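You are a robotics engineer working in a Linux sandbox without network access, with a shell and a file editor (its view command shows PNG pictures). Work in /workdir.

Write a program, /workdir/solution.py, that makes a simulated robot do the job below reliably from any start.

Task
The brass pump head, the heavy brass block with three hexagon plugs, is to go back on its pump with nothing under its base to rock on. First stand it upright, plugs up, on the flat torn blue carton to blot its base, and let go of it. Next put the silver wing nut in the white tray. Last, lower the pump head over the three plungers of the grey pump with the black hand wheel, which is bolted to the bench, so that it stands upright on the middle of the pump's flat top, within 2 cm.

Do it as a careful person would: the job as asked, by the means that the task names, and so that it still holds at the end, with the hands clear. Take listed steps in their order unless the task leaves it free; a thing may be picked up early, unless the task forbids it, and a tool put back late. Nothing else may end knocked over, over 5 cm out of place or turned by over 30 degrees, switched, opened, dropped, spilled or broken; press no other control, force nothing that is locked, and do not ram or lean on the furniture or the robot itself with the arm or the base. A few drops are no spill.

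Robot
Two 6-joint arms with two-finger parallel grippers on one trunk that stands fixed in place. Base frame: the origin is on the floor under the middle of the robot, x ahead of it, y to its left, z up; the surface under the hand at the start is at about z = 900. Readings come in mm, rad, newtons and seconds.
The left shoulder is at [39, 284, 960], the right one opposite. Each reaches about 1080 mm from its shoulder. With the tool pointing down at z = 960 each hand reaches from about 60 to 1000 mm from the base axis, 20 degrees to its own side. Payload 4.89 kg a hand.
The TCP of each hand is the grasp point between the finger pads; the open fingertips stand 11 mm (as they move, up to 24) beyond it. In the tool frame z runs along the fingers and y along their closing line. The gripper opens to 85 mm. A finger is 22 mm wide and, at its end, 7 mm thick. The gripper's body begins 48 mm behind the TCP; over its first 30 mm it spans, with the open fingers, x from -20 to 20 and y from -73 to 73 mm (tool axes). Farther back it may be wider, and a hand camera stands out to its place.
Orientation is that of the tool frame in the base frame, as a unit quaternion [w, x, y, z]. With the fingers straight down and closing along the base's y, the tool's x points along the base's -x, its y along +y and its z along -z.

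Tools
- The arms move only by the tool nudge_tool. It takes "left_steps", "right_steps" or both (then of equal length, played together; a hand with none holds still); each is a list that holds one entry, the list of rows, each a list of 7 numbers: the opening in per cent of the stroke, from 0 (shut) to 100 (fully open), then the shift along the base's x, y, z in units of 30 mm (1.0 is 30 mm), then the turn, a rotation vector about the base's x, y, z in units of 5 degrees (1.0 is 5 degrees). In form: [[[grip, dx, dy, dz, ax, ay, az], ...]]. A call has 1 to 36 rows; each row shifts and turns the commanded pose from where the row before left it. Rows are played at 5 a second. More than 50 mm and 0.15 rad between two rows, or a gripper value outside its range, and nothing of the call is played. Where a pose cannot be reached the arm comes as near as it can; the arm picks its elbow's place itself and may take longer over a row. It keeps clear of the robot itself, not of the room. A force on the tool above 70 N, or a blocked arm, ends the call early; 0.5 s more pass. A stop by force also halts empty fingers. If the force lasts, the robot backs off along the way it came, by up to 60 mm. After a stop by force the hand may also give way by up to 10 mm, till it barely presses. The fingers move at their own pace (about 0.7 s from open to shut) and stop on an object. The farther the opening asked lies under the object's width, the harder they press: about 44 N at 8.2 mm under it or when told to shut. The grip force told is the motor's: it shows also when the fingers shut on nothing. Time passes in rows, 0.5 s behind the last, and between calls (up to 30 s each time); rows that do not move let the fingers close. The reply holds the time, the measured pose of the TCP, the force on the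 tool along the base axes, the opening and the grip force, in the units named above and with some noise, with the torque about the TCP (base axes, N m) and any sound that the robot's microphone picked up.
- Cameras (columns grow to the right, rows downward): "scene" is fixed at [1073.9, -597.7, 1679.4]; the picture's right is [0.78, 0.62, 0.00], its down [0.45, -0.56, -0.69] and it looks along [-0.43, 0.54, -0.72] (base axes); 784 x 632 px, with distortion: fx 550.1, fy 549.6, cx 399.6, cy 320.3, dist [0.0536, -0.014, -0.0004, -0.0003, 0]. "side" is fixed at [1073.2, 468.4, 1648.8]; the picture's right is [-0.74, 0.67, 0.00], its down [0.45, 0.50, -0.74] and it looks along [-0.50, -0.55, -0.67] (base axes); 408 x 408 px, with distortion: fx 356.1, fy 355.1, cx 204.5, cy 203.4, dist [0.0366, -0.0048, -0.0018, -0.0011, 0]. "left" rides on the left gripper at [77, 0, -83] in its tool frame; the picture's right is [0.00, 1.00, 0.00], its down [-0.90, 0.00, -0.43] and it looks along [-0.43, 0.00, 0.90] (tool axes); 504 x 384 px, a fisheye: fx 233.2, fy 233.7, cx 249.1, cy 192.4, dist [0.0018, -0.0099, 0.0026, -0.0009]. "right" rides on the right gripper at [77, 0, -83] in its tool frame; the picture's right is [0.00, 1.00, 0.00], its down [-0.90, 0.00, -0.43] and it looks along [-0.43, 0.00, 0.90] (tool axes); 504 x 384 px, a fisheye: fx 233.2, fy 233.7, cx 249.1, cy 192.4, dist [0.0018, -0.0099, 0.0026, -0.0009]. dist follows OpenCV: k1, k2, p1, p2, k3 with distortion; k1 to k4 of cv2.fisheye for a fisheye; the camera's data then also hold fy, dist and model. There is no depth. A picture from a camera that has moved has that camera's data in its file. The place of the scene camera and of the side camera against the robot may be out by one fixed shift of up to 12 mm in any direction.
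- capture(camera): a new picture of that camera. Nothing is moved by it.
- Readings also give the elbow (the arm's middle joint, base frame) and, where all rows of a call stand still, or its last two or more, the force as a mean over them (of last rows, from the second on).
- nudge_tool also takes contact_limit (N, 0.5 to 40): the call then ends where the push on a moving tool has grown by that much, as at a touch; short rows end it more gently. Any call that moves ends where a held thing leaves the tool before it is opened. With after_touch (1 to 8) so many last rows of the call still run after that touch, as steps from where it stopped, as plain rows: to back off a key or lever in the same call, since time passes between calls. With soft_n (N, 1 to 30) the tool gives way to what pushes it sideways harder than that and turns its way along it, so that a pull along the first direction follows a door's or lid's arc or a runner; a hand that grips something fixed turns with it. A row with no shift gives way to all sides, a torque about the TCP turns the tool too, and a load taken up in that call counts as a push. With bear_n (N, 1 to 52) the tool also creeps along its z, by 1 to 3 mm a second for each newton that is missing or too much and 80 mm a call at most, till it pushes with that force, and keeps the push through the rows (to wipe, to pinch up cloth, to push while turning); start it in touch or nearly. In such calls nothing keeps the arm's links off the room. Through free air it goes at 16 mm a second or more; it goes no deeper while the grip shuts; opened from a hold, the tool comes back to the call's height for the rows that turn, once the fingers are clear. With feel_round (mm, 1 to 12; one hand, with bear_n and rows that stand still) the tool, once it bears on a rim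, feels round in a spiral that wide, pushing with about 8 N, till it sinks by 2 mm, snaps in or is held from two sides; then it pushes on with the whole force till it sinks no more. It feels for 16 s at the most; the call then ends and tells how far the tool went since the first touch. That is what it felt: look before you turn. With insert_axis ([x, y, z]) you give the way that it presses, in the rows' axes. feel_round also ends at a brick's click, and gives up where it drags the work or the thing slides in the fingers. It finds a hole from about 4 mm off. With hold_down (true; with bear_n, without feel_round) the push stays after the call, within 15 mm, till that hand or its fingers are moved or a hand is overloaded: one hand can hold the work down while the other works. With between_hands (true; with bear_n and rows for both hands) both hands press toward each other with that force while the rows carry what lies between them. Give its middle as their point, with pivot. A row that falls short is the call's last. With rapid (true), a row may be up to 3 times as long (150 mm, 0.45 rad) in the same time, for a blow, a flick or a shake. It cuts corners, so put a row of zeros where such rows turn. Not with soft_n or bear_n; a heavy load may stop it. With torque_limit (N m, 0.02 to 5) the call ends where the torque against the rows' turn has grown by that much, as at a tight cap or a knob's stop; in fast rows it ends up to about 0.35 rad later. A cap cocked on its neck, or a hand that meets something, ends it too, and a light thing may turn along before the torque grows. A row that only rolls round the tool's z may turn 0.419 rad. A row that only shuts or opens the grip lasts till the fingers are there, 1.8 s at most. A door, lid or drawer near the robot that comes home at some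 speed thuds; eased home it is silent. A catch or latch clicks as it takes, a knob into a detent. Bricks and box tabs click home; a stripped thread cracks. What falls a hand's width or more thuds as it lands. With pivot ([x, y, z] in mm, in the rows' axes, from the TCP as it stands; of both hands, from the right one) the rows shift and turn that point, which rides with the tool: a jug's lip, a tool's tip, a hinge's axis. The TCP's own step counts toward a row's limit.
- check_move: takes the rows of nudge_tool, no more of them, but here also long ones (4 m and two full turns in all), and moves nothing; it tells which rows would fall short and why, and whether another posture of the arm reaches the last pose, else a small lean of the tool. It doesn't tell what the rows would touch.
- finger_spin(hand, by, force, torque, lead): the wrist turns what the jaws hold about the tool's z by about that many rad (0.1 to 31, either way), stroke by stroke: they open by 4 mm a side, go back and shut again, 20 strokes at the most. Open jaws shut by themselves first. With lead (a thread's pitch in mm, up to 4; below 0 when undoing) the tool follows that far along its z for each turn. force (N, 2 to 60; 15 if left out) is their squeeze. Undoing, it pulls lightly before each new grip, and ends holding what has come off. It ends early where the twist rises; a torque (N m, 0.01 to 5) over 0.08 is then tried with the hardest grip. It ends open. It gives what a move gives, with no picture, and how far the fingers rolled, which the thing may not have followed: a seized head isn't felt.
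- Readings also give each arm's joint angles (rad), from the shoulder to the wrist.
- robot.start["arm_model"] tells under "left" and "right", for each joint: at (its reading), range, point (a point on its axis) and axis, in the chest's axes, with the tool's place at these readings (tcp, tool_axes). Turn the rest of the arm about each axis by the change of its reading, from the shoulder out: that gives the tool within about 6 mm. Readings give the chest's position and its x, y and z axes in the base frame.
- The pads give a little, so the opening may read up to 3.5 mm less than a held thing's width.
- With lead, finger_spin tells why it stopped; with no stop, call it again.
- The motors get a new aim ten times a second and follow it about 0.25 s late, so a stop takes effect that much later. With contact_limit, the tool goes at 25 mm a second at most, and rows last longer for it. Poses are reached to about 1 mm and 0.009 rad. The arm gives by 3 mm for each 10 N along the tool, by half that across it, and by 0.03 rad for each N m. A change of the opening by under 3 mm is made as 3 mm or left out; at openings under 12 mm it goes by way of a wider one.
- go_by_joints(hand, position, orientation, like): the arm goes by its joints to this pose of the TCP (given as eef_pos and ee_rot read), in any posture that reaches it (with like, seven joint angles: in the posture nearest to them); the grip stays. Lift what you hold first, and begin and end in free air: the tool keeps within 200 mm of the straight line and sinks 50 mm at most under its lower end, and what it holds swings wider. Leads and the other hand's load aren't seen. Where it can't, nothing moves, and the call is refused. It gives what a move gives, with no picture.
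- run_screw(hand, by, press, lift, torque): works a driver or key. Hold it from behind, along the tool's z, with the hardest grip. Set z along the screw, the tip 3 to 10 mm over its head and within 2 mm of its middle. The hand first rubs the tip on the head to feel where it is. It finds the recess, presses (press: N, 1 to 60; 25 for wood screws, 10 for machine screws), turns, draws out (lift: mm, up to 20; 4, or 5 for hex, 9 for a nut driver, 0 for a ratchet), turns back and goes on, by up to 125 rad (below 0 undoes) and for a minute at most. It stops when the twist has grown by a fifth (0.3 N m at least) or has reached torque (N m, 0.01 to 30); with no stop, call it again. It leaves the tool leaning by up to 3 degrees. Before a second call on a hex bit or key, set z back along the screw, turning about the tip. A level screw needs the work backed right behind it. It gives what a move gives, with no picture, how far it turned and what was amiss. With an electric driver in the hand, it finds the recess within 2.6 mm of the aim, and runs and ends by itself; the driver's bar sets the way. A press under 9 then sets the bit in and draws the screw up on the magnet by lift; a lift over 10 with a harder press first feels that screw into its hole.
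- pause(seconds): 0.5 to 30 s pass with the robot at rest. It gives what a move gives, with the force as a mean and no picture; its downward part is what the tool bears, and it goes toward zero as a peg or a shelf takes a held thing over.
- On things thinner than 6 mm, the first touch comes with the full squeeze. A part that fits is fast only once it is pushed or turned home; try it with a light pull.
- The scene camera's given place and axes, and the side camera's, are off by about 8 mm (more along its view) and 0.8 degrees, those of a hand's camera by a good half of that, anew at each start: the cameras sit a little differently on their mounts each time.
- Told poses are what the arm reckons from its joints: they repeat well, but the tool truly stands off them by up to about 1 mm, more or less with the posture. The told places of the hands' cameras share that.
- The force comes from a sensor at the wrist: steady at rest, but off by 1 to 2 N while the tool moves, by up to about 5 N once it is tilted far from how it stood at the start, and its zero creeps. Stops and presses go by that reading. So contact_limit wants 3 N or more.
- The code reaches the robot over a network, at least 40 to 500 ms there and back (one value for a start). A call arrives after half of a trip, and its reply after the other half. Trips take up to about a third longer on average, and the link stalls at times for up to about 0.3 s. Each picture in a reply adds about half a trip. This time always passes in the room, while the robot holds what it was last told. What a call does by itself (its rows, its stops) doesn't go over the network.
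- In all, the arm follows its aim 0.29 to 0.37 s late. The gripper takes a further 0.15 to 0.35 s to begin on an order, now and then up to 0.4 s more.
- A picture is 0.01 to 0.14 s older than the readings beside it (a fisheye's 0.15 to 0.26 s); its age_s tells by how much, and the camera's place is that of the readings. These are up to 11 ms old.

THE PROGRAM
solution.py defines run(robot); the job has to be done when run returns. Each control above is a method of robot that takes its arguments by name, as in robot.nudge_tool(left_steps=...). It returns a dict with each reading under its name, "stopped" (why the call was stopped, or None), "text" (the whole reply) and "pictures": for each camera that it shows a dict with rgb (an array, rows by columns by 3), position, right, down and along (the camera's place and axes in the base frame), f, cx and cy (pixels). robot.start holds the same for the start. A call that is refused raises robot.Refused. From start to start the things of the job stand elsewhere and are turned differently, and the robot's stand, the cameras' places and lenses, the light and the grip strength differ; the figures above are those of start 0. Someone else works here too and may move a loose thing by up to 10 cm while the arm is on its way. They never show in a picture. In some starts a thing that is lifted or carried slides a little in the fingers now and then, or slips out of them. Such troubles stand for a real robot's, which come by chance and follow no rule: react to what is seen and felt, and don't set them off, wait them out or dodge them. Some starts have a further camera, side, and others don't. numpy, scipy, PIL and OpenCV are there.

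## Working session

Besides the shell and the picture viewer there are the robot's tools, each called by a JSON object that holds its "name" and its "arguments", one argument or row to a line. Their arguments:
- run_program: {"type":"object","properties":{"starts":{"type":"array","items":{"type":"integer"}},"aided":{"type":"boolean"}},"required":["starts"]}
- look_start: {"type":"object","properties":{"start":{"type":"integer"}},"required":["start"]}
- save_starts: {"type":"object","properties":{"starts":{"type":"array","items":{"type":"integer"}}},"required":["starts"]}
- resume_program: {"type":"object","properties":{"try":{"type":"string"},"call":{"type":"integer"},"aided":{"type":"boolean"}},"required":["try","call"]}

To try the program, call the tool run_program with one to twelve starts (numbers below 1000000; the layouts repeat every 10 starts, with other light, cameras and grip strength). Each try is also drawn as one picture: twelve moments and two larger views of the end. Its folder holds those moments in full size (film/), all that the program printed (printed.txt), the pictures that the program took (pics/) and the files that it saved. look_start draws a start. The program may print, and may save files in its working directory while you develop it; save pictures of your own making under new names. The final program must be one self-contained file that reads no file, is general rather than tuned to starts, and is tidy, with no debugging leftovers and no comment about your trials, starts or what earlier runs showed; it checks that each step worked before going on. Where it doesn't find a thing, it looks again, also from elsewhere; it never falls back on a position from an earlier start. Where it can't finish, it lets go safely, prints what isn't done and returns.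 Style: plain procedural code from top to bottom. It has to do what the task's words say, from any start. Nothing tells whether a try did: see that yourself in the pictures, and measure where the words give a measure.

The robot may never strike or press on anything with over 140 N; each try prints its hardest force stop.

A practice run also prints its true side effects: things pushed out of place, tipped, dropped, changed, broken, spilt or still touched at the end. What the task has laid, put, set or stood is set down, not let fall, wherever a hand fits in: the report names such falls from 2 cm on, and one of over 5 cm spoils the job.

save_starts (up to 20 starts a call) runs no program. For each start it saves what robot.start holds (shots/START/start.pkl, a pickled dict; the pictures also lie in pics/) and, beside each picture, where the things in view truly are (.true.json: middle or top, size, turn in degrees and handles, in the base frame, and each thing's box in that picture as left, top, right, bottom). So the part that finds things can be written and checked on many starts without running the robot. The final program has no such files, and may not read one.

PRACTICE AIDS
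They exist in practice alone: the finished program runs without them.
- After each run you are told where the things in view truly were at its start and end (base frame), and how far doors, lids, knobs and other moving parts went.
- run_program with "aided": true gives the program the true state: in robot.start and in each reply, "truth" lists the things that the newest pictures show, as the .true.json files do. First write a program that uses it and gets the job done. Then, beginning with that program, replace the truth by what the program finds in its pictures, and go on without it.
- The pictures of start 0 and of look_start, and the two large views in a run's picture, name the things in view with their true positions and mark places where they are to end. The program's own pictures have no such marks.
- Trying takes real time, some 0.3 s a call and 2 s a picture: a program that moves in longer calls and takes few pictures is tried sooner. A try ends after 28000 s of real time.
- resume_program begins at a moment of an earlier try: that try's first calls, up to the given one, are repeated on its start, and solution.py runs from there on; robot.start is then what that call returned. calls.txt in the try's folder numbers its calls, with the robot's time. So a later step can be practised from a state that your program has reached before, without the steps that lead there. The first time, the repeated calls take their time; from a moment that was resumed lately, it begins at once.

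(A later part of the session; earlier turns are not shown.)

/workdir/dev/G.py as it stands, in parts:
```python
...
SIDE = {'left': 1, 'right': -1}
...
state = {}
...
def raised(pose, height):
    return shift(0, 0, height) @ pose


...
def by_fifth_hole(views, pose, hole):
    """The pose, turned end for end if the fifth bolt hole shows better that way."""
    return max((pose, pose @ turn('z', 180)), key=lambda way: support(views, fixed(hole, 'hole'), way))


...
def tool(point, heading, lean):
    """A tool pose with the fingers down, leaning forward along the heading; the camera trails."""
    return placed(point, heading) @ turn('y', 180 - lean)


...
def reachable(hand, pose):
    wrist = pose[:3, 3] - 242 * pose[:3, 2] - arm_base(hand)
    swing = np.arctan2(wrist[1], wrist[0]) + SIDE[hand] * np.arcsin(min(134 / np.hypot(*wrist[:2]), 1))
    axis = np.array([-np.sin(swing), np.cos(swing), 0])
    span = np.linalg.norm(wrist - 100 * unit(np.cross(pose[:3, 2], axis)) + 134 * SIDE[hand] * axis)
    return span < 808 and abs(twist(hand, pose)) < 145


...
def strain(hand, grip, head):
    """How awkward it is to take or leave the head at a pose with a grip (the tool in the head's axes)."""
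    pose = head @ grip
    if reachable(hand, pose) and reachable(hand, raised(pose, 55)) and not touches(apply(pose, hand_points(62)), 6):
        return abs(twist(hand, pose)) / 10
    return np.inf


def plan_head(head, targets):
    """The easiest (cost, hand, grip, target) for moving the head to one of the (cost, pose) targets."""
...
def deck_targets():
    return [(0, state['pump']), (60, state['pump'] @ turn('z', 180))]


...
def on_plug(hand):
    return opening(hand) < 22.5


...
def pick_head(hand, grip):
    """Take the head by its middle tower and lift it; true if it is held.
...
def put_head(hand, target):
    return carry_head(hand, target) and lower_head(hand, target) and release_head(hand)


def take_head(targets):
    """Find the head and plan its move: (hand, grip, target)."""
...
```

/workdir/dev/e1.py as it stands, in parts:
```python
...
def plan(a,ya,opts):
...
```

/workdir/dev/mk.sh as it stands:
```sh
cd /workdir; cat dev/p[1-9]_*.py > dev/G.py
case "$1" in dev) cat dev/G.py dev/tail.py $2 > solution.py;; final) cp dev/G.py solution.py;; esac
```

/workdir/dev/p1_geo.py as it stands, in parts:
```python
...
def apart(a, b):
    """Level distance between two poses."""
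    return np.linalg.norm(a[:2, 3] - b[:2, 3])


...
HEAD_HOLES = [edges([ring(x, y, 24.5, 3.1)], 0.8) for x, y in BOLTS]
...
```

```bash
cd /workdir && grep -E "take_head|pick_head|lower_onto|carry_head|put_head" runs/027_start219/log.txt | cut -c1-230; awk '$1>740' runs/027_start219/log.txt | grep -E "track_head|TRUE brass|follow|pick_|carry_|seated" | cut -c1-130 | tail -32; cat dev/inj.py | head -50; sed -n 1,60p dev/p1_geo.py
```

```text
  85.5 take_head(((25.08, <865.0 -352.5 911.0 y52.0 t0.0>), (85.08, <865.0 -352.5 911.0 y-128.0 t0.0>), (38.58, <865.0 -352.5 911.0 y37.0 t0.0>), (98.58, <865.0 -352.5 911.0 y-143.0 t0.0>), (41.58, <865.0 -352.5 911.0 y67.0 t0.0>)
 112.6 pick_head(right, <0.0 0.0 53.0 y180.0 t170.0>) -> True [1.1]
 124.4 carry_head(right, <798.0 -300.2 911.0 y52.0 t0.0>) -> True [0.9]
 127.0 carry_head(right, <865.0 -352.5 911.0 y52.0 t0.0>) -> True [0.3]
 220.9 take_head(((0, <790.2 109.7 981.9 y89.5 t0.0>), (60, <790.2 109.7 981.9 y-90.5 t0.0>))) -> (right, <0.0 0.0 53.0 y180.0 t155.0>, <790.2 109.7 981.9 y89.5 t0.0>) [0.7]
 244.2 pick_head(right, <0.0 0.0 53.0 y180.0 t155.0>) -> True [0.7]
 256.6 carry_head(right, <790.5 109.3 981.3 y89.5 t0.0>) -> True [1.6]
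 315.7 carry_head(right, <865.4 -351.4 911.6 y51.7 t4.3>) -> True [0.9]
 332.3 take_head(((0, <790.2 109.7 981.9 y89.5 t0.0>), (60, <790.2 109.7 981.9 y-90.5 t0.0>))) -> (right, <0.0 0.0 53.0 y180.0 t155.0>, <790.2 109.7 981.9 y89.5 t0.0>) [1.1]
 356.1 pick_head(right, <0.0 0.0 53.0 y180.0 t155.0>) -> True [0.9]
 369.8 carry_head(right, <790.6 109.6 980.8 y89.5 t0.0>) -> True [1.8]
 428.2 carry_head(right, <865.9 -352.0 911.9 y52.1 t3.9>) -> True [1.1]
 445.1 take_head(((0, <790.2 109.7 981.9 y89.5 t0.0>), (60, <790.2 109.7 981.9 y-90.5 t0.0>))) -> (right, <0.0 0.0 53.0 y180.0 t155.0>, <790.2 109.7 981.9 y89.5 t0.0>) [1.2]
 469.3 pick_head(right, <0.0 0.0 53.0 y180.0 t155.0>) -> True [0.7]
 480.9 carry_head(right, <790.3 109.3 981.4 y89.4 t0.0>) -> True [1.4]
 538.7 carry_head(right, <865.8 -351.8 911.5 y51.9 t4.0>) -> True [1.3]
 555.5 take_head(((0, <790.2 109.7 981.9 y89.5 t0.0>), (60, <790.2 109.7 981.9 y-90.5 t0.0>))) -> (right, <0.0 0.0 53.0 y180.0 t155.0>, <790.2 109.7 981.9 y89.5 t0.0>) [0.8]
 579.3 pick_head(right, <0.0 0.0 53.0 y180.0 t155.0>) -> True [2.0]
 585.1 carry_head(right, <790.3 109.7 981.3 y89.5 t0.0>) -> False [0.0]
 589.1 take_head(((0, <790.2 109.7 981.9 y89.5 t0.0>), (60, <790.2 109.7 981.9 y-90.5 t0.0>))) -> (right, <0.0 0.0 53.0 y180.0 t155.0>, <790.2 109.7 981.9 y89.5 t0.0>) [1.6]
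 614.1 pick_head(right, <0.0 0.0 53.0 y180.0 t155.0>) -> True [1.0]
 627.9 carry_head(right, <790.6 109.8 980.4 y89.4 t0.0>) -> True [1.9]
 689.8 carry_head(right, <867.4 -353.3 910.9 y58.3 t4.2>) -> True [1.5]
 707.7 take_head(((0, <790.2 109.7 981.9 y89.5 t0.0>), (60, <790.2 109.7 981.9 y-90.5 t0.0>))) -> (right, <0.0 0.0 53.0 y180.0 t155.0>, <790.2 109.7 981.9 y89.5 t0.0>) [1.1]
 732.1 pick_head(right, <0.0 0.0 53.0 y180.0 t155.0>) -> True [1.1]
 735.8 carry_head(right, <790.7 109.7 981.4 y89.5 t0.0>) -> False [0.1]
 739.4 take_head(((0, <790.2 109.7 981.9 y89.5 t0.0>), (60, <790.2 109.7 981.9 y-90.5 t0.0>))) -> (right, <0.0 0.0 53.0 y180.0 t155.0>, <790.2 109.7 981.9 y89.5 t0.0>) [1.1]
 762.5 pick_head(right, <0.0 0.0 53.0 y180.0 t155.0>) -> True [0.9]
 773.1 carry_head(right, <790.6 109.6 980.7 y89.5 t0.0>) -> True [1.2]
 751.0 track_head(view#151, <874.0 -340.3 912.5 y59.6 t4.4>) -> (0.82, <874.8 -340.4 912.3 y59.7 t3.9>) [0.2]
 757.8 track_head(view#152, <874.8 -340.4 912.3 y59.7 t3.9>) -> (0.81, <875.5 -340.4 912.5 y59.5 t4.0>) [0.3]
 762.5    follow right <875.8 -345.7 992.6 y-121.3 t151.5> off 4.5 w 18.7 F [-0.2, -0.1, -12.1] None
 762.5    TRUE brass pump head [875.0, -344.0, 940.0] y-120.0 t4
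 762.5 track_head(view#153, <876.4 -341.0 921.5 y59.5 t3.8>) -> (0.86, <875.1 -343.0 916.4 y59.7 t3.9>) [0.2]
 762.5 pick_head(right, <0.0 0.0 53.0 y180.0 t155.0>) -> True [0.9]
 765.8    follow right <895.5 -185.2 1025.0 y-112.2 t152.6> off 3.4 w 18.7 F [0.1, -0.6, -11.9] None
 765.8    TRUE brass pump head [895.0, -184.0, 973.0] y-111.0 t5
 765.8 track_head(view#154, <894.6 -184.2 948.8 y68.5 t2.7>) -> (0.85, <895.8 -182.1 948.8 y68.1 t5.5>) [0.4]
 769.0    TRUE brass pump head [896.0, -28.0, 971.0] y-102.0 t4
 769.0 track_head(view#155, <897.1 -27.4 947.5 y77.4 t3.2>) -> (0.82, <896.7 -27.2 946.6 y77.4 t3.6>) [0.3]
 773.1    TRUE brass pump head [770.0, 98.0, 1054.0] y-90.0 t4
 773.1 track_head(view#156, <770.5 94.9 1030.5 y89.6 t0.5>) -> (0.82, <770.4 98.8 1030.5 y89.3 t4.0>) [0.3]
 773.1 carry_head(right, <790.6 109.6 980.7 y89.5 t0.0>) -> True [1.2]
 774.8    follow right <777.7 105.8 1106.7 y-90.2 t160.0> off 15.9 w 18.7 F [-0.6, -0.4, -11.6] None
 780.8    follow right <787.5 112.9 1062.3 y-89.8 t161.9> off 21.3 w 18.7 F [-0.5, -0.2, -12.0] stopped in row 27 (right hand): th
 782.2    TRUE brass pump head [788.0, 108.0, 1010.0] y-90.0 t1
 782.2 track_head(view#157, <787.9 107.6 986.4 y89.8 t0.7>) -> (0.76, <788.1 108.6 986.2 y89.5 t1.6>) [0.3]
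 782.2 seated(<788.1 108.6 986.2 y89.5 t1.6>, <790.6 109.6 980.7 y89.5 t0.0>, 3) -> False [0.0]
 784.3    TRUE brass pump head [786.0, 108.0, 1019.0] y-91.0 t2
 784.3 track_head(view#158, <786.7 108.1 995.1 y89.4 t1.6>) -> (0.83, <786.5 107.8 995.2 y88.8 t1.8>) [0.3]
 785.8    follow right <785.5 112.5 1072.1 y-89.7 t162.0> off 6.1 w 18.7 F [-0.8, 0.0, -11.9] None
 788.7    follow right <786.9 114.2 1059.4 y-89.7 t162.9> off 18.4 w 18.7 F [-0.7, 0.9, -8.2] stopped in row 11 (right hand): the 
 790.1    TRUE brass pump head [787.0, 108.0, 1006.0] y-91.0 t0
 790.1 track_head(view#159, <788.1 108.2 982.6 y88.8 t0.9>) -> (0.77, <787.8 107.6 981.9 y88.8 t0.2>) [0.3]
 790.1 seated(<787.8 107.6 981.9 y88.8 t0.2>, <790.6 109.6 980.7 y89.5 t0.0>, 3) -> True [0.0]
 794.8    follow right <786.3 113.6 1058.9 y-89.5 t163.2> off 55.0 w 62.0 F [-0.3, 0.2, -0.6] None
 794.8    TRUE brass pump head [787.0, 109.0, 1006.0] y-91.0 t0
 794.8 track_head(view#160, <787.8 107.6 981.9 y88.8 t0.2>) -> (0.78, <788.0 107.6 981.9 y89.0 t0.5>) [0.4]
 794.8 seated(<788.0 107.6 981.9 y89.0 t0.5>, <790.6 109.6 980.7 y89.5 t0.0>, 2.50) -> True [0.0]

# ---- development only: let things drop on purpose, to practise the recovery
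import os as _os
_PLAN=eval(open('/workdir/dev/inj.txt').read())
def _key():
    r=state['robot'].start
    t={x['name']:x for x in r['truth']}
    import re;m=re.search(r'start(\d+)',_os.getcwd())
    if m: return int(m[1])
    n=int(open('/workdir/dev/inj.n').read());open('/workdir/dev/inj.n','w').write(str(n+1));return n
_TODO=None
def call(control,**a):
    global _TODO
    if _TODO is None:
        k=_key();_TODO=list(_PLAN[k%len(_PLAN)]);_log(f'INJECT plan {k} {_TODO} {_os.getcwd()}')
    if control=='nudge_tool' and _TODO and 'contact_limit' not in a:
        hand='left' if 'left_steps' in a else 'right';rows=a[hand+'_steps'][0];what,d=_TODO[0]
        head='held' in state;nut=not head and state['grip'][hand]==0 and opening(hand)>2 and 'tray' in state
        at=where(hand)[:3,3]+np.cumsum(np.array(rows)[:,1:4]*30,0);hit=np.zeros(len(rows),bool)
        if what=='deck' and head and 'tray' in state: hit=np.linalg.norm(at[:,:2]-state['pump'][:2,3],axis=1)<d
        if what=='carton' and head and 'tray' not in state: hit=np.linalg.norm(at[:,:2]-state['carton'][:2,3],axis=1)<d
        if what=='nut' and nut: hit=(np.linalg.norm(at[:,:2]-state['pump'][:2,3],axis=1)>d)&(np.abs(np.array(rows)[:,1:4]).sum(1)>0.1)
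        if what=='tray' and nut: hit=np.linalg.norm(at[:,:2]-state['tray'][:2,3],axis=1)<d
        if hit.any():
            k=int(hit.argmax());rows=[list(r) for r in rows]+[[0]*7 for _ in range(6)];rows=rows[:min(k+4,36)]
            for r in rows[max(k-1,0):]: r[0]=min(100,(opening(hand)+22)/.85)
            _call(control,**{hand+'_steps':[rows]});r=_call(control,**{hand+'_steps':[[[0]*7]*4]})
            r['stopped']='the held thing left the tool';_log(f'INJECT {_TODO.pop(0)} at {at[k]}');return r
    return _call(control,**a)
"""Blot the brass pump head on the carton, put the wing nut in the tray, seat the head on its pump.

Lengths are in mm and angles in degrees. A pose is a 4 x 4 matrix in the base frame.
"""
import itertools

import cv2
import numpy as np
from scipy import ndimage
from scipy.optimize import least_squares
from scipy.spatial.transform import Rotation

ATTEMPTS = 10  # at each of the three steps
BENCH = 900.0
UP = np.array([0.0, 0.0, 1.0])
SIDE = {'left': 1, 'right': -1}
AREA, AREA_HALF = np.array([650.0, 0.0, BENCH]), 480  # the middle and half side of the square that is searched
STATIONS = [(620, 230, 1220, -10), (680, 340, 1200, 5), (480, 260, 1220, 5)]  # survey poses: x, |y|, z, lean
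WAYS = [(0, -15), (40, 0), (-40, 0)]  # ways to look at a place, so that glare falls elsewhere: swing, least lean
CAMERA_PLACE, CAMERA_AXIS = np.array([77, 0, -83]), np.array([-0.43, 0, 0.9])  # in the tool's axes

state = {}


# ---------------------------------------------------------------- poses

def turn(axis, degrees):
    pose = np.eye(4)
    pose[:3, :3] = Rotation.from_euler(axis, degrees, degrees=True).as_matrix()
    return pose


def shift(x, y, z):
    pose = np.eye(4)
    pose[:3, 3] = x, y, z
    return pose


def placed(point, yaw):
    return shift(*point) @ turn('z', yaw)


def raised(pose, height):
    return shift(0, 0, height) @ pose


def apply(pose, points):
    return np.asarray(points, float) @ pose[:3, :3].T + pose[:3, 3]


def nudged(pose, change):
    """The pose moved by change[:3] and turned by the rotation vector change[3:], in its own axes."""
    step = shift(*change[:3])
    step[:3, :3] = cv2.Rodrigues(np.radians(np.asarray(change[3:], float)))[0]
    return pose @ step


def yaw_of(pose):
    return np.degrees(np.arctan2(pose[1, 0], pose[0, 0]))
```

```bash
cd /workdir && python - <<'E'
import sys
sys.path.insert(0,'dev'); from ed import sub
sub(4, '''    """The easiest (cost, hand, grip, target) for moving the head to one of the (cost, pose) targets."""
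    plans = [(np.inf, None, None, None)]
    for hand, heading, lean in itertools.product(SIDE, (0, 180), range(0, 50, 5)):
        grip = tool([0, 0, 53], heading, lean)
        taking = strain(hand, grip, head) + abs(lean - 10)
        if taking < np.inf:
            plans += [(taking + cost + strain(hand, grip, target), hand, grip, target) for cost, target in targets]
    return min(plans, key=lambda plan: plan[0])
''', '''    """The easiest (cost, hand, grip, target) for moving the head to one of the (cost, pose) targets.

    Fingers that can lift it only by its plug end higher and steeper on it, which takes more reach.
    """
    plans = [(np.inf, None, None, None)]
    for hand, heading, lean in itertools.product(SIDE, (0, 180), range(0, 50, 5)):
        grip = tool([0, 0, 53], heading, lean)
        sagged = tool([0, 0, 75], heading, lean - 6) if state.get('lifted by plug') else grip
        taking = strain(hand, grip, head) + abs(lean - 10)
        for cost, target in targets if taking < np.inf else []:
            leaving = strain(hand, grip, target) + 30 * (not reachable(hand, raised(target @ sagged, 30)))
            plans.append((taking + cost + leaving, hand, grip, target))
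    return min(plans, key=lambda plan: plan[0])
''')
E
sh dev/mk.sh dev
```

```text
(no output)
```

{"name": "run_program", "arguments": {
  "starts": [219],
  "aided": true
}}

```text
start 219: the program ran to its end; ended at 989 s after 468 calls; force stops 0; side effects: manifold tipped; kit carton was pushed out of place; manifold was dropped, not set down; picture: runs/029_start219/film.png
truly, at the start (base frame, mm): brass pump head middle [550.0, 100.0, 924.0], turned -90.0 degrees; torn carton middle [878.0, -352.0, 907.0], turned -36.0 degrees; wing nut middle [799.0, 57.0, 992.0], turned -90.0 degrees; white sorting tray middle [588.0, -358.0, 909.0], turned 99.0 degrees; pump deck top [790.0, 110.0, 982.0], turned -90.0 degrees; valve plug middle [550.0, 130.0, 951.0], turned -90.0 degrees; valve plug middle [550.0, 100.0, 951.0], turned -90.0 degrees; valve plug middle [550.0, 70.0, 951.0], turned -90.0 degrees; water seal middle [680.0, -331.0, 902.0], turned 10.0 degrees; scuffed brass spacer middle [701.0, -300.0, 904.0], turned -70.0 degrees; water seal middle [699.0, -342.0, 902.0], turned -50.0 degrees
truly, at the end (base frame, mm): brass pump head middle [887.0, -119.0, 925.0], turned 172.0 degrees; torn carton middle [919.0, -317.0, 907.0], turned -42.0 degrees; wing nut middle [588.0, -358.0, 914.0], turned -86.0 degrees; white sorting tray middle [588.0, -358.0, 909.0], turned 99.0 degrees; pump deck top [790.0, 110.0, 982.0], turned -90.0 degrees; valve plug middle [861.0, -92.0, 911.0], turned 172.0 degrees; valve plug middle [890.0, -96.0, 911.0], turned 171.0 degrees; rusty bolt middle [785.0, -148.0, 904.0], turned 56.0 degrees; valve plug middle [920.0, -100.0, 911.0], turned 172.0 degrees; rusty bolt middle [790.0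, -172.0, 904.0], turned 111.0 degrees; rusty bolt middle [773.0, -159.0, 904.0], turned 79.0 degrees; rusty bolt middle [770.0, -148.0, 904.0], turned -116.0 degrees; rusty bolt middle [766.0, -165.0, 904.0], turned -97.0 degrees; small o-ring middle [750.0, -126.0, 901.0], turned -30.0 degrees; small o-ring middle [736.0, -126.0, 902.0], turned 0.0 degrees; small o-ring middle [735.0, -134.0, 901.0], turned -90.0 degrees
truly, parts that move: left pump plunger slides from -4 (shut) to 4 (open) mm: -0 at the start, -0 to -0 on the way, -0 at the end; middle pump plunger slides from -4 (shut) to 4 (open) mm: 3.5 at the start, 3.1 to 3.5 on the way, 3.3 at the end; pump hand wheel turns from 0 (shut) to 360 (open) degrees: 0 at the start, 0 to 0.5 on the way, 0.5 at the end; right pump plunger slides from -4 (shut) to 4 (open) mm: -3.5 at the start, -3.5 to -3.5 on the way, -3.5 at the end; torn carton flap turns from 0 (shut) to 120 (open) degrees: -0 at the start, -6.2 to 7.1 on the way, 2.8 at the end
Done: blotting the pump head on the carton
The wing nut slipped out of the fingers.
The wing nut is not in the fingers.
Done: putting the wing nut in the tray
The pump head slipped out of the fingers.
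The pump head slipped out of the fingers.
The pump head has slid in the fingers and is set down for a new grip.
The pump head caught 23 mm above the deck.
The pump head caught 23 mm above the deck.
The pump head caught 23 mm above the deck.
The pump head caught 23 mm above the deck.
The pump head caught 23 mm above the deck.
The pump head caught 23 mm above the deck.
The pump head slipped out of the fingers.
The pump head slipped out of the fingers.
The pump head caught 23 mm above the deck.
The pump head caught 23 mm above the deck.
The pump head caught 23 mm above the deck.
The pump head caught 23 mm above the deck.
The pump head caught 23 mm above the deck.
The pump head caught 23 mm above the deck.
The pump head slipped out of the fingers.
The pump head caught 24 mm above the deck.
The pump head caught 23 mm above the deck.
The pump head caught 23 mm above the deck.
The pump head caught 23 mm above the deck.
The pump head caught 23 mm above the deck.
The pump head caught 23 mm above the deck.
The pump head slipped out of the fingers.
Stopped, as the pump head was not found. Not done: seating the pump head on the pump; taking the hands clear
```

```bash
cd /workdir && grep -E "take_head|pick_head|lower_onto|carry_head|put_head" runs/029_start219/log.txt | sed -E 's/take_head\(.*\) -> /take -> /' | cut -c1-150; awk '$1>220 && $1<400' runs/029_start219/log.txt | grep -E "track_head|TRUE brass|follow|pick_|carry_|seated" | cut -c1-130 | head -60; grep -E "follow" runs/027_start219/log.txt | awk '$1>105 && $1<135' | cut -c1-130;  grep -E "track_head" runs/027_start219/log.txt | awk '$1>105 && $1<135' | cut -c1-130; cat dev/exp1.py
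```

```text
  83.6 take -> (right, <0.0 0.0 53.0 y180.0 t170.0>, <865.0 -352.5 911.0 y52.0 t0.0>) [11.9]
 110.1 pick_head(right, <0.0 0.0 53.0 y180.0 t170.0>) -> True [0.7]
 121.8 carry_head(right, <798.0 -300.2 911.0 y52.0 t0.0>) -> True [1.0]
 124.3 carry_head(right, <865.0 -352.5 911.0 y52.0 t0.0>) -> True [0.4]
 363.0 take -> (right, <0.0 0.0 53.0 y180.0 t145.0>, <790.3 109.7 981.9 y89.5 t0.0>) [0.9]
 386.9 pick_head(right, <0.0 0.0 53.0 y180.0 t145.0>) -> True [0.8]
 390.4 carry_head(right, <790.5 109.3 981.4 y89.5 t0.0>) -> False [0.0]
 395.4 take -> (right, <0.0 0.0 53.0 y180.0 t145.0>, <790.3 109.7 981.9 y89.5 t0.0>) [0.9]
 420.5 pick_head(right, <0.0 0.0 53.0 y180.0 t145.0>) -> False [0.5]
 424.5 take -> (right, <0.0 0.0 53.0 y180.0 t145.0>, <790.3 109.7 981.9 y89.5 t0.0>) [0.7]
 447.8 pick_head(right, <0.0 0.0 53.0 y180.0 t145.0>) -> True [1.1]
 459.8 carry_head(right, <790.1 109.6 981.8 y89.4 t0.0>) -> False [0.6]
 464.7 take -> (right, <0.0 0.0 53.0 y180.0 t155.0>, <790.3 109.7 981.9 y89.5 t0.0>) [1.0]
 488.6 pick_head(right, <0.0 0.0 53.0 y180.0 t155.0>) -> True [0.8]
 499.3 carry_head(right, <790.4 109.3 981.1 y89.5 t0.0>) -> True [0.9]
 555.6 carry_head(right, <886.8 -339.5 909.7 y48.0 t5.0>) -> True [1.0]
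 572.7 take -> (right, <0.0 0.0 53.0 y180.0 t145.0>, <790.3 109.7 981.9 y89.5 t0.0>) [1.1]
 597.3 pick_head(right, <0.0 0.0 53.0 y180.0 t145.0>) -> True [1.1]
 601.0 carry_head(right, <790.3 109.4 981.4 y89.5 t0.0>) -> False [0.0]
 605.0 take -> (right, <0.0 0.0 53.0 y180.0 t155.0>, <790.3 109.7 981.9 y89.5 t0.0>) [1.1]
 627.4 pick_head(right, <0.0 0.0 53.0 y180.0 t155.0>) -> True [1.1]
 631.0 carry_head(right, <790.5 109.2 981.4 y89.5 t0.0>) -> False [0.0]
 634.6 take -> (right, <0.0 0.0 53.0 y180.0 t155.0>, <790.3 109.7 981.9 y89.5 t0.0>) [1.4]
 657.2 pick_head(right, <0.0 0.0 53.0 y180.0 t155.0>) -> True [1.1]
 667.1 carry_head(right, <790.1 109.3 981.4 y89.5 t0.0>) -> True [1.4]
 721.5 carry_head(right, <896.1 -224.2 899.6 y51.7 t0.2>) -> True [0.8]
 739.2 take -> (right, <0.0 0.0 53.0 y180.0 t145.0>, <790.3 109.7 981.9 y89.5 t0.0>) [0.7]
 760.8 pick_head(right, <0.0 0.0 53.0 y180.0 t145.0>) -> True [0.7]
 764.0 carry_head(right, <790.2 109.5 980.8 y89.5 t0.0>) -> False [0.0]
 768.6 take -> (right, <0.0 0.0 53.0 y180.0 t145.0>, <790.3 109.7 981.9 y89.5 t0.0>) [0.6]
 790.3 pick_head(right, <0.0 0.0 53.0 y180.0 t145.0>) -> True [0.8]
 799.6 carry_head(right, <790.3 109.8 980.9 y89.4 t0.0>) -> True [0.9]
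 847.1 carry_head(right, <899.0 -214.9 899.5 y56.7 t0.3>) -> False [0.0]
 263.3 pick_nut(right, <798.7 -1.0 926.0 y-86.6 t180.0>, 30) -> False [0.0]
 340.5 pick_nut(right, <863.4 -18.8 927.6 y-167.3 t170.0>, 50) -> True [0.0]
 348.3 carry_nut(right, 10, arr(240, 3)) -> True [0.5]
 352.9    follow right <584.9 -358.2 929.6 y-173.6 t170.0> off 10.5 w 37.4 F [-0.7, 0.1, 1.6] stopped in row 20 (right hand): the 
 375.4 track_head(view#56, <866.6 -351.7 912.0 y52.0 t3.7>) -> (0.83, <865.8 -350.2 911.5 y52.0 t4.3>) [0.2]
 382.1    TRUE brass pump head [866.0, -353.0, 936.0] y-128.0 t4
 382.1 track_head(view#57, <865.8 -350.2 911.5 y52.0 t4.3>) -> (0.79, <866.5 -351.6 912.2 y51.5 t4.2>) [0.2]
 386.9    TRUE brass pump head [867.0, -354.0, 946.0] y-129.0 t16
 386.9 track_head(view#58, <865.3 -354.2 926.9 y51.2 t4.1>) -> (0.80, <871.0 -349.2 922.2 y50.5 t15.8>) [0.3]
 386.9 pick_head(right, <0.0 0.0 53.0 y180.0 t145.0>) -> True [0.8]
 389.0    follow right <873.1 -327.7 1033.8 y-128.4 t143.0> off 136.4 w 0.0 F [0.0, -0.6, 0.1] stopped in row 4 (right hand): the 
 390.4 carry_head(right, <790.5 109.3 981.4 y89.5 t0.0>) -> False [0.0]
 395.4    TRUE brass pump head [890.0, -328.0, 935.0] y-125.0 t4
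 133.0    follow right <864.4 -352.7 989.5 y-128.1 t169.7> off 18.8 w 18.7 F [-0.4, -1.3, -6.5] stopped in row 19 (right hand): th
 108.0 track_head(view#13, <550.5 99.6 898.7 y89.6 t0.8>) -> (0.81, <551.2 99.0 899.3 y89.5 t0.3>) [0.2]
 112.6 track_head(view#14, <551.0 98.4 911.2 y89.5 t0.5>) -> (0.76, <551.4 99.1 908.3 y89.5 t0.5>) [0.4]
 116.0 track_head(view#15, <548.0 -62.6 942.0 y78.9 t0.7>) -> (0.78, <547.5 -62.8 942.6 y79.0 t0.7>) [0.2]
 119.0 track_head(view#16, <594.3 -214.6 942.6 y68.8 t0.1>) -> (0.82, <594.8 -214.8 942.7 y68.6 t0.4>) [0.2]
 122.0 track_head(view#17, <743.3 -241.2 941.4 y57.9 t0.2>) -> (0.77, <743.0 -240.9 941.2 y57.9 t0.4>) [0.2]
 124.4 track_head(view#18, <797.6 -300.5 942.8 y51.9 t0.2>) -> (0.80, <797.6 -299.9 942.7 y51.9 t0.5>) [0.2]
 127.0 track_head(view#19, <865.5 -351.6 940.9 y52.0 t0.3>) -> (0.78, <866.1 -351.7 940.8 y51.9 t0.8>) [0.2]
 134.4 track_head(view#20, <864.7 -352.8 914.0 y51.9 t0.3>) -> (0.79, <865.0 -351.8 913.2 y51.9 t1.3>) [0.3]


def run(robot):
    state.clear()
    state.update({'robot': robot, 'reading': robot.start, 'mount': {}, 'bench colour': {}, 'grip': dict.fromkeys(SIDE, 100)})
    def truth():
        return {x['name']: x for x in robot.capture(camera=hand)['truth']}['brass pump head']
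    hand = 'left'
    t = {x['name']: x for x in robot.start['truth']}['brass pump head']
    head = placed([*t['centre'][:2], BENCH], t['yaw'])
    for lean, dx, z in eval(open('/workdir/dev/exp.txt').read()):
        base = min((head @ turn('z', h) for h in (0, 180)), key=lambda p: abs(twist(hand, p @ tool([0, 0, 0], 0, lean))))
        g = base @ tool([dx, 0, z], 0, lean) @ shift(0, 0, -23.5 + 8)
        travel(hand, raised(g, 55), 62)
        follow(hand, [raised(g, 50)]); ok = follow(hand, [g], 8, contact_limit=12)
        set_fingers(hand, 0); w = opening(hand); out = []
        for poses, step in (([raised(g, 25)], 8), ([shift(-60, 60, 25) @ g @ turn('z', 0), raised(g, 45), raised(g, 25)], 25), ([shift(-60, 60, 25) @ g, raised(g, 45), raised(g, 25)], 25)):
            follow(hand, poses, step); a = truth()
            out.append('dz %.0f t%.0f w%.1f' % (a['centre'][2] - 924 - (where(hand)[2, 3] - g[2, 3]), a['tilt'], opening(hand)))
            if opening(hand) < 5: break
        print(lean, dx, z, ok, w, *out, sep=' | ')
        if opening(hand) > 5: follow(hand, [raised(g, -5)], 2, contact_limit=10)
        set_fingers(hand, 62); follow(hand, [raised(where(hand), 55)], 12)
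        t = truth(); head = placed([*t['centre'][:2], BENCH], t['yaw'])
```

```bash
cd /workdir && cat dev/u23.py; python dev/u23.py | sort -k2 -n | head -40; grep -E "take_head" runs/027_*/log.txt | sed -E 's/take_head\(.*\) -> /take -> /' | cut -c1-140; head -c 600 runs/028_start300/calls.txt
```

```text
import glob,pickle,numpy as np,re
rows={}
for d in sorted(glob.glob('runs/01[2469]_*')+glob.glob('runs/02*')):
    try: L=pickle.load(open(d+'/views.pkl','rb'))['views']
    except Exception: continue
    F={h:[e['read'][h+'_finger_force'] for e in L if e['cam']==h and 10<e['read'][h+'_width']<35] for h in('left','right')}
    if not F['left']+F['right']: continue
    p=open(d+'/printed.txt').read()
    rows[d.split('start')[1]]=(np.median(F['left']+F['right']),p.count('head slipped'),p.count('has slid'),p.count('nut slipped'))
print('; '.join(f"{k}:{v[0]:.0f}N"+(f" h{v[1]}" if v[1] else '')+(f" s{v[2]}" if v[2] else '')+(f" n{v[3]}" if v[3] else '') for k,v in sorted(rows.items(),key=lambda i:i[1][0])))
219:20N h6 s1 n1; 150:21N; 229:21N s1; 128:22N n1; 126:23N n1; 3:23N; 213:23N n1; 167:24N; 155:24N; 152:24N h1 n1; 204:24N; 1:25N; 223:25N; 202:25N h1; 212:25N h3; 215:25N; 205:26N h2; 207:27N n1; 227:27N; 222:27N; 153:27N n1; 120:29N n1; 218:29N h1 s1; 2:30N; 104:30N; 106:30N; 157:30N; 208:30N; 103:30N; 203:30N h1; 108:31N; 176:33N h1; 220:34N h2; 206:34N; 156:34N; 101:35N; 129:35N n1; 102:35N; 209:36N; 217:36N; 214:37N n1; 228:38N; 200:38N; 109:38N; 7:38N; 224:38N h1 n1; 201:39N h2; 230:40N; 154:40N h2; 6:40N; 225:40N; 125:41N n1; 158:41N; 159:41N; 127:42N n1; 210:42N; 151:42N; 216:42N; 105:43N; 211:43N; 226:43N h2 s1; 221:43N s1; 100:45N; 107:45N
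runs/027_start219/log.txt:  85.5 take -> (right, <0.0 0.0 53.0 y180.0 t170.0>, <865.0 -352.5 911.0 y52.0 t0.0>) [13.2]
runs/027_start219/log.txt: 220.9 take -> (right, <0.0 0.0 53.0 y180.0 t155.0>, <790.2 109.7 981.9 y89.5 t0.0>) [0.7]
runs/027_start219/log.txt: 332.3 take -> (right, <0.0 0.0 53.0 y180.0 t155.0>, <790.2 109.7 981.9 y89.5 t0.0>) [1.1]
runs/027_start219/log.txt: 445.1 take -> (right, <0.0 0.0 53.0 y180.0 t155.0>, <790.2 109.7 981.9 y89.5 t0.0>) [1.2]
runs/027_start219/log.txt: 555.5 take -> (right, <0.0 0.0 53.0 y180.0 t155.0>, <790.2 109.7 981.9 y89.5 t0.0>) [0.8]
runs/027_start219/log.txt: 589.1 take -> (right, <0.0 0.0 53.0 y180.0 t155.0>, <790.2 109.7 981.9 y89.5 t0.0>) [1.6]
runs/027_start219/log.txt: 707.7 take -> (right, <0.0 0.0 53.0 y180.0 t155.0>, <790.2 109.7 981.9 y89.5 t0.0>) [1.1]
runs/027_start219/log.txt: 739.4 take -> (right, <0.0 0.0 53.0 y180.0 t155.0>, <790.2 109.7 981.9 y89.5 t0.0>) [1.1]
runs/027_start222/log.txt:  87.2 take -> (right, <0.0 0.0 53.0 y180.0 t170.0>, <890.0 -260.0 911.0 y96.0 t0.0>) [13.2]
runs/027_start222/log.txt: 230.2 take -> (right, <0.0 0.0 53.0 y180.0 t150.0>, <739.9 210.5 981.9 y89.9 t0.0>) [0.9]
runs/027_start223/log.txt:  85.4 take -> (right, <0.0 0.0 53.0 y180.0 t170.0>, <900.0 -265.0 911.0 y-44.0 t0.0>) [13.3]
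runs/027_start223/log.txt: 232.7 take -> (right, <0.0 0.0 53.0 y180.0 t150.0>, <740.0 209.8 981.9 y90.4 t0.0>) [0.8]
runs/027_start224/log.txt:  85.1 take -> (right, <0.0 0.0 53.0 y180.0 t170.0>, <822.5 -310.0 911.0 y-28.0 t0.0>) [13.5]
runs/027_start224/log.txt: 131.3 take -> (right, <0.0 0.0 53.0 y180.0 t170.0>, <822.5 -310.0 911.0 y-28.0 t0.0>) [1.0]
runs/027_start224/log.txt: 302.6 take -> (right, <0.0 0.0 53.0 y180.0 t165.0>, <740.3 109.5 982.2 y89.8 t0.0>) [0.8]
runs/027_start225/log.txt:  90.0 take -> (right, <0.0 0.0 53.0 y180.0 t170.0>, <862.5 -370.0 911.0 y-68.0 t0.0>) [12.2]
runs/027_start225/log.txt: 239.6 take -> (right, <0.0 0.0 53.0 y180.0 t170.0>, <689.5 109.7 982.0 y89.6 t0.0>) [0.9]
runs/027_start226/log.txt:  82.8 take -> (left, <0.0 0.0 53.0 y-0.0 t155.0>, <885.0 -32.5 911.0 y112.0 t0.0>) [13.5]
runs/027_start226/log.txt: 108.2 take -> (left, <0.0 0.0 53.0 y-0.0 t155.0>, <885.0 -32.5 911.0 y112.0 t0.0>) [1.0]
runs/027_start226/log.txt: 145.7 take -> (left, <0.0 0.0 53.0 y-0.0 t160.0>, <885.0 -32.5 911.0 y127.0 t0.0>) [0.7]
runs/027_start226/log.txt: 267.3 take -> (left, <0.0 0.0 53.0 y-0.0 t155.0>, <740.3 210.0 981.9 y90.0 t0.0>) [0.7]
runs/027_start226/log.txt: 302.5 take -> (left, <0.0 0.0 53.0 y-0.0 t165.0>, <740.3 210.0 981.9 y90.0 t0.0>) [1.5]
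runs/027_start227/log.txt:  86.8 take -> (left, <0.0 0.0 53.0 y-0.0 t170.0>, <850.0 35.0 911.0 y100.0 t0.0>) [13.5]
runs/027_start227/log.txt: 220.9 take -> (left, <0.0 0.0 53.0 y-0.0 t170.0>, <690.7 210.5 981.7 y89.9 t0.0>) [0.8]
runs/027_start228/log.txt:  89.6 take -> (right, <0.0 0.0 53.0 y180.0 t170.0>, <870.0 -210.0 911.0 y-64.0 t0.0>) [12.9]
runs/027_start228/log.txt: 238.6 take -> (right, <0.0 0.0 53.0 y180.0 t155.0>, <740.3 160.3 982.1 y89.7 t0.0>) [0.7]
runs/027_start229/log.txt:  84.2 take -> (right, <0.0 0.0 53.0 y180.0 t170.0>, <865.0 -352.5 911.0 y52.0 t0.0>) [13.0]
runs/027_start229/log.txt: 221.8 take -> (right, <0.0 0.0 53.0 y180.0 t150.0>, <789.8 109.8 982.1 y90.1 t0.0>) [0.9]
runs/027_start229/log.txt: 265.3 take -> (right, <0.0 0.0 53.0 y180.0 t150.0>, <789.8 109.8 982.1 y90.1 t0.0>) [0.6]
runs/027_start230/log.txt:  86.8 take -> (right, <0.0 0.0 53.0 y180.0 t170.0>, <850.0 -332.5 911.0 y84.0 t0.0>) [12.3]
runs/027_start230/log.txt: 232.4 take -> (right, <0.0 0.0 53.0 y180.0 t145.0>, <790.2 160.1 982.0 y90.0 t0.0>) [1.0]
1 3.6 s nudge_tool
2 5.5 s nudge_tool
3 5.5 s capture
4 5.6 s capture
5 5.8 s capture
6 5.9 s capture
7 14.1 s nudge_tool
8 17.4 s nudge_tool
9 17.5 s capture
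10 21.6 s nudge_tool
11 21.6 s capture
12 28.2 s nudge_tool
13 28.2 s capture
14 34.8 s nudge_tool
15 42.7 s nudge_tool
16 43.6 s nudge_tool
17 43.7 s capture
18 46.2 s nudge_tool
19 46.3 s capture
20 49.7 s nudge_tool
21 49.8 s capture
22 62.5 s nudge_tool
23 62.5 s capture
24 83.2 s nudge_tool
25 88.6 s nudge_tool
26 88.6 s capture
27 94.8 s nudge_tool
28 102.7 s nudge_tool
29 102.8 s capture
30 104.3 s nudge_tool
31 107.4 s nudge_tool
```

```bash
cd /workdir && sed -n 60,125p dev/p1_geo.py && python - <<'E'
import sys
sys.path.insert(0,'dev'); from ed import sub
sub(4, '''    Fingers that can lift it only by its plug end higher and steeper on it, which takes more reach.
    """
    plans = [(np.inf, None, None, None)]
    for hand, heading, lean in itertools.product(SIDE, (0, 180), range(0, 50, 5)):
        grip = tool([0, 0, 53], heading, lean)
        sagged = tool([0, 0, 75], heading, lean - 6) if state.get('lifted by plug') else grip
        taking = strain(hand, grip, head) + abs(lean - 10)
        for cost, target in targets if taking < np.inf else []:
            leaving = strain(hand, grip, target) + 30 * (not reachable(hand, raised(target @ sagged, 30)))
            plans.append((taking + cost + leaving, hand, grip, target))
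''', '''    Weak fingers have only its plug: they must not lean far, and they end higher, which takes more reach.
    """
    plans = [(np.inf, None, None, None)]
    for hand, heading, lean in itertools.product(SIDE, (0, 180), range(0, 50, 5)):
        grip, by_plug = tool([0, 0, 53], heading, lean), tool([0, 0, 75], heading, lean - 4)
        taking = strain(hand, grip, head) + abs(lean - 10) * (8 if state['weak'] else 1)
        for cost, target in targets if taking < np.inf else []:
            stretch = 60 * (state['weak'] and not reachable(hand, raised(target @ by_plug, 40)))
            plans.append((taking + cost + stretch + strain(hand, grip, target), hand, grip, target))
''')
sub(4, '''def held_head(hand):''', '''def changeover_targets():
    """For weak fingers: the head's first place, from where the other hand can go on without leaning."""
    place = state['first place']
    if not state['weak'] or apart(state['head'], place) < 100:
        return []
    return [(40 + plan_head(place, deck_targets())[0], place)]


def held_head(hand):''')
sub(4, '''            state['lifted by plug'] = on_plug(hand)
''', '''            state['lifted by plug'] = on_plug(hand)
            state['weak'] |= on_plug(hand) and state['reading'][hand + '_finger_force'] < 25
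''')
sub(4, '''        state['head'] = by_fifth_hole([state['view']], state['head'], HEAD_HOLES[4])
''', '''        state['head'] = state['first place'] = by_fifth_hole([state['view']], state['head'], HEAD_HOLES[4])
''')
sub(4, '''        hand, grip, target = take_head(deck_targets())
        off_pump''', '''        hand, grip, target = take_head(deck_targets() + changeover_targets())
        if target is state['first place']:
            if pick_head(hand, grip):
                put_head(hand, target)
            continue
        off_pump''')
sub(4, """'bench colour': {},
""", """'bench colour': {}, 'weak': False,
""")
E
sh dev/mk.sh dev
```

```text
def tilt_of(pose):
    return np.degrees(np.arccos(np.clip(pose[2, 2], -1, 1)))


def wrapped(degrees):
    return (degrees + 180) % 360 - 180


def apart(a, b):
    """Level distance between two poses."""
    return np.linalg.norm(a[:2, 3] - b[:2, 3])


def unit(vectors):
    return vectors / (np.linalg.norm(vectors, axis=-1, keepdims=True) + 1e-9)


# ---------------------------------------------------------------- shapes of the things

def ring(x, y, z, radius, count=24):
    angles = np.arange(count) * 2 * np.pi / count
    return np.c_[x + radius * np.cos(angles), y + radius * np.sin(angles), np.full(count, float(z))]


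def post(x, y, bottom, top, radius):
    return np.r_[ring(x, y, bottom, radius), ring(x, y, top, radius)]


def pipe(start, end, z, radius):
    return post(z, 0, start, end, radius)[:, ::-1]


def rounded_box(length, width, z, radius):
    corner = ring(0, 0, z, radius, 16)
    signs = [(1, 1), (-1, 1), (-1, -1), (1, -1)]
    return np.concatenate([corner[np.arange(4 * k, 4 * k + 5) % 16]
                           + [sx * (length / 2 - radius), sy * (width / 2 - radius), 0]
                           for k, (sx, sy) in enumerate(signs)])


def edges(loops, spacing):
    """Evenly spread points on closed loops, each with its direction: an n x 6 array."""
    found = []
    for loop in loops:
        loop = np.r_[loop, loop[:1]]
        sides = np.diff(loop, axis=0)
        way = np.r_[0, np.cumsum(np.linalg.norm(sides, axis=1))]
        count = max(8, round(way[-1] / spacing))
        at = (np.arange(count) + 0.5) * way[-1] / count
        side = np.searchsorted(way, at) - 1
        along = unit(sides[side])
        found.append(np.c_[loop[side] + along * (at - way[side])[:, None], along])
    return np.concatenate(found)


# Head and deck share their axes: x along the three plungers, y toward the fifth bolt hole, z up.
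BOLTS = [(-54, -22), (54, -22), (-54, 22), (54, 22), (0, 22)]
PLUNGERS = [(-30, 0), (0, 0), (30, 0)]


HEAD = ([np.r_[rounded_box(131, 56.8, 0, 5), rounded_box(131, 56.8, 8.5, 5)],
         pipe(-54.3, 54.3, 36.4, 10), pipe(-65.2, 65.2, 36.4, 8.6)]
        + [post(x, y, 8, 23.8, 6.6) for x, y in BOLTS]
        + [post(x, y, *size) for x, y in PLUNGERS for size in ((8, 24, 15.8), (20, 48, 12.3), (48, 57, 10))])
```

{"name": "run_program", "arguments": {
  "starts": [219],
  "aided": true
}}

```text
start 219: the program ran to its end; ended at 347 s after 139 calls; force stops 0; side effects: none; picture: runs/030_start219/film.png
truly, at the start (base frame, mm): brass pump head middle [550.0, 100.0, 924.0], turned -90.0 degrees; torn carton middle [878.0, -352.0, 907.0], turned -36.0 degrees; wing nut middle [799.0, 57.0, 992.0], turned -90.0 degrees; white sorting tray middle [588.0, -358.0, 909.0], turned 99.0 degrees; pump deck top [790.0, 110.0, 982.0], turned -90.0 degrees; valve plug middle [550.0, 130.0, 951.0], turned -90.0 degrees; valve plug middle [550.0, 100.0, 951.0], turned -90.0 degrees; valve plug middle [550.0, 70.0, 951.0], turned -90.0 degrees; water seal middle [680.0, -331.0, 902.0], turned 10.0 degrees; scuffed brass spacer middle [701.0, -300.0, 904.0], turned -70.0 degrees; water seal middle [699.0, -342.0, 902.0], turned -50.0 degrees
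truly, at the end (base frame, mm): brass pump head middle [790.0, 109.0, 1006.0], turned -90.0 degrees; torn carton middle [878.0, -352.0, 907.0], turned -36.0 degrees; wing nut middle [589.0, -358.0, 914.0], turned -56.0 degrees; white sorting tray middle [588.0, -358.0, 909.0], turned 99.0 degrees; pump deck top [790.0, 110.0, 982.0], turned -90.0 degrees; shop rag middle [449.0, 629.0, 914.0], its own corners [[465.0, 695.0, 901.0], [487.0, 546.0, 903.0], [424.0, 562.0, 917.0], [423.0, 664.0, 901.0]], 42% lying open
truly, parts that move: left pump plunger slides from -4 (shut) to 4 (open) mm: -0 at the start, -0 to -0 on the way, -0 at the end; middle pump plunger slides from -4 (shut) to 4 (open) mm: 3.5 at the start, 3.5 to 3.5 on the way, 3.5 at the end; pump hand wheel turns from 0 (shut) to 360 (open) degrees: 0 at the start, 0 to 0 on the way, 0 at the end; right pump plunger slides from -4 (shut) to 4 (open) mm: -3.5 at the start, -3.5 to -3.5 on the way, -3.5 at the end; torn carton flap turns from 0 (shut) to 120 (open) degrees: -0 at the start, -6.1 to -0 on the way, -5.2 at the end
Done: blotting the pump head on the carton
Done: putting the wing nut in the tray
The pump head slipped out of the fingers.
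Done: seating the pump head on the pump
Done: taking the hands clear
```

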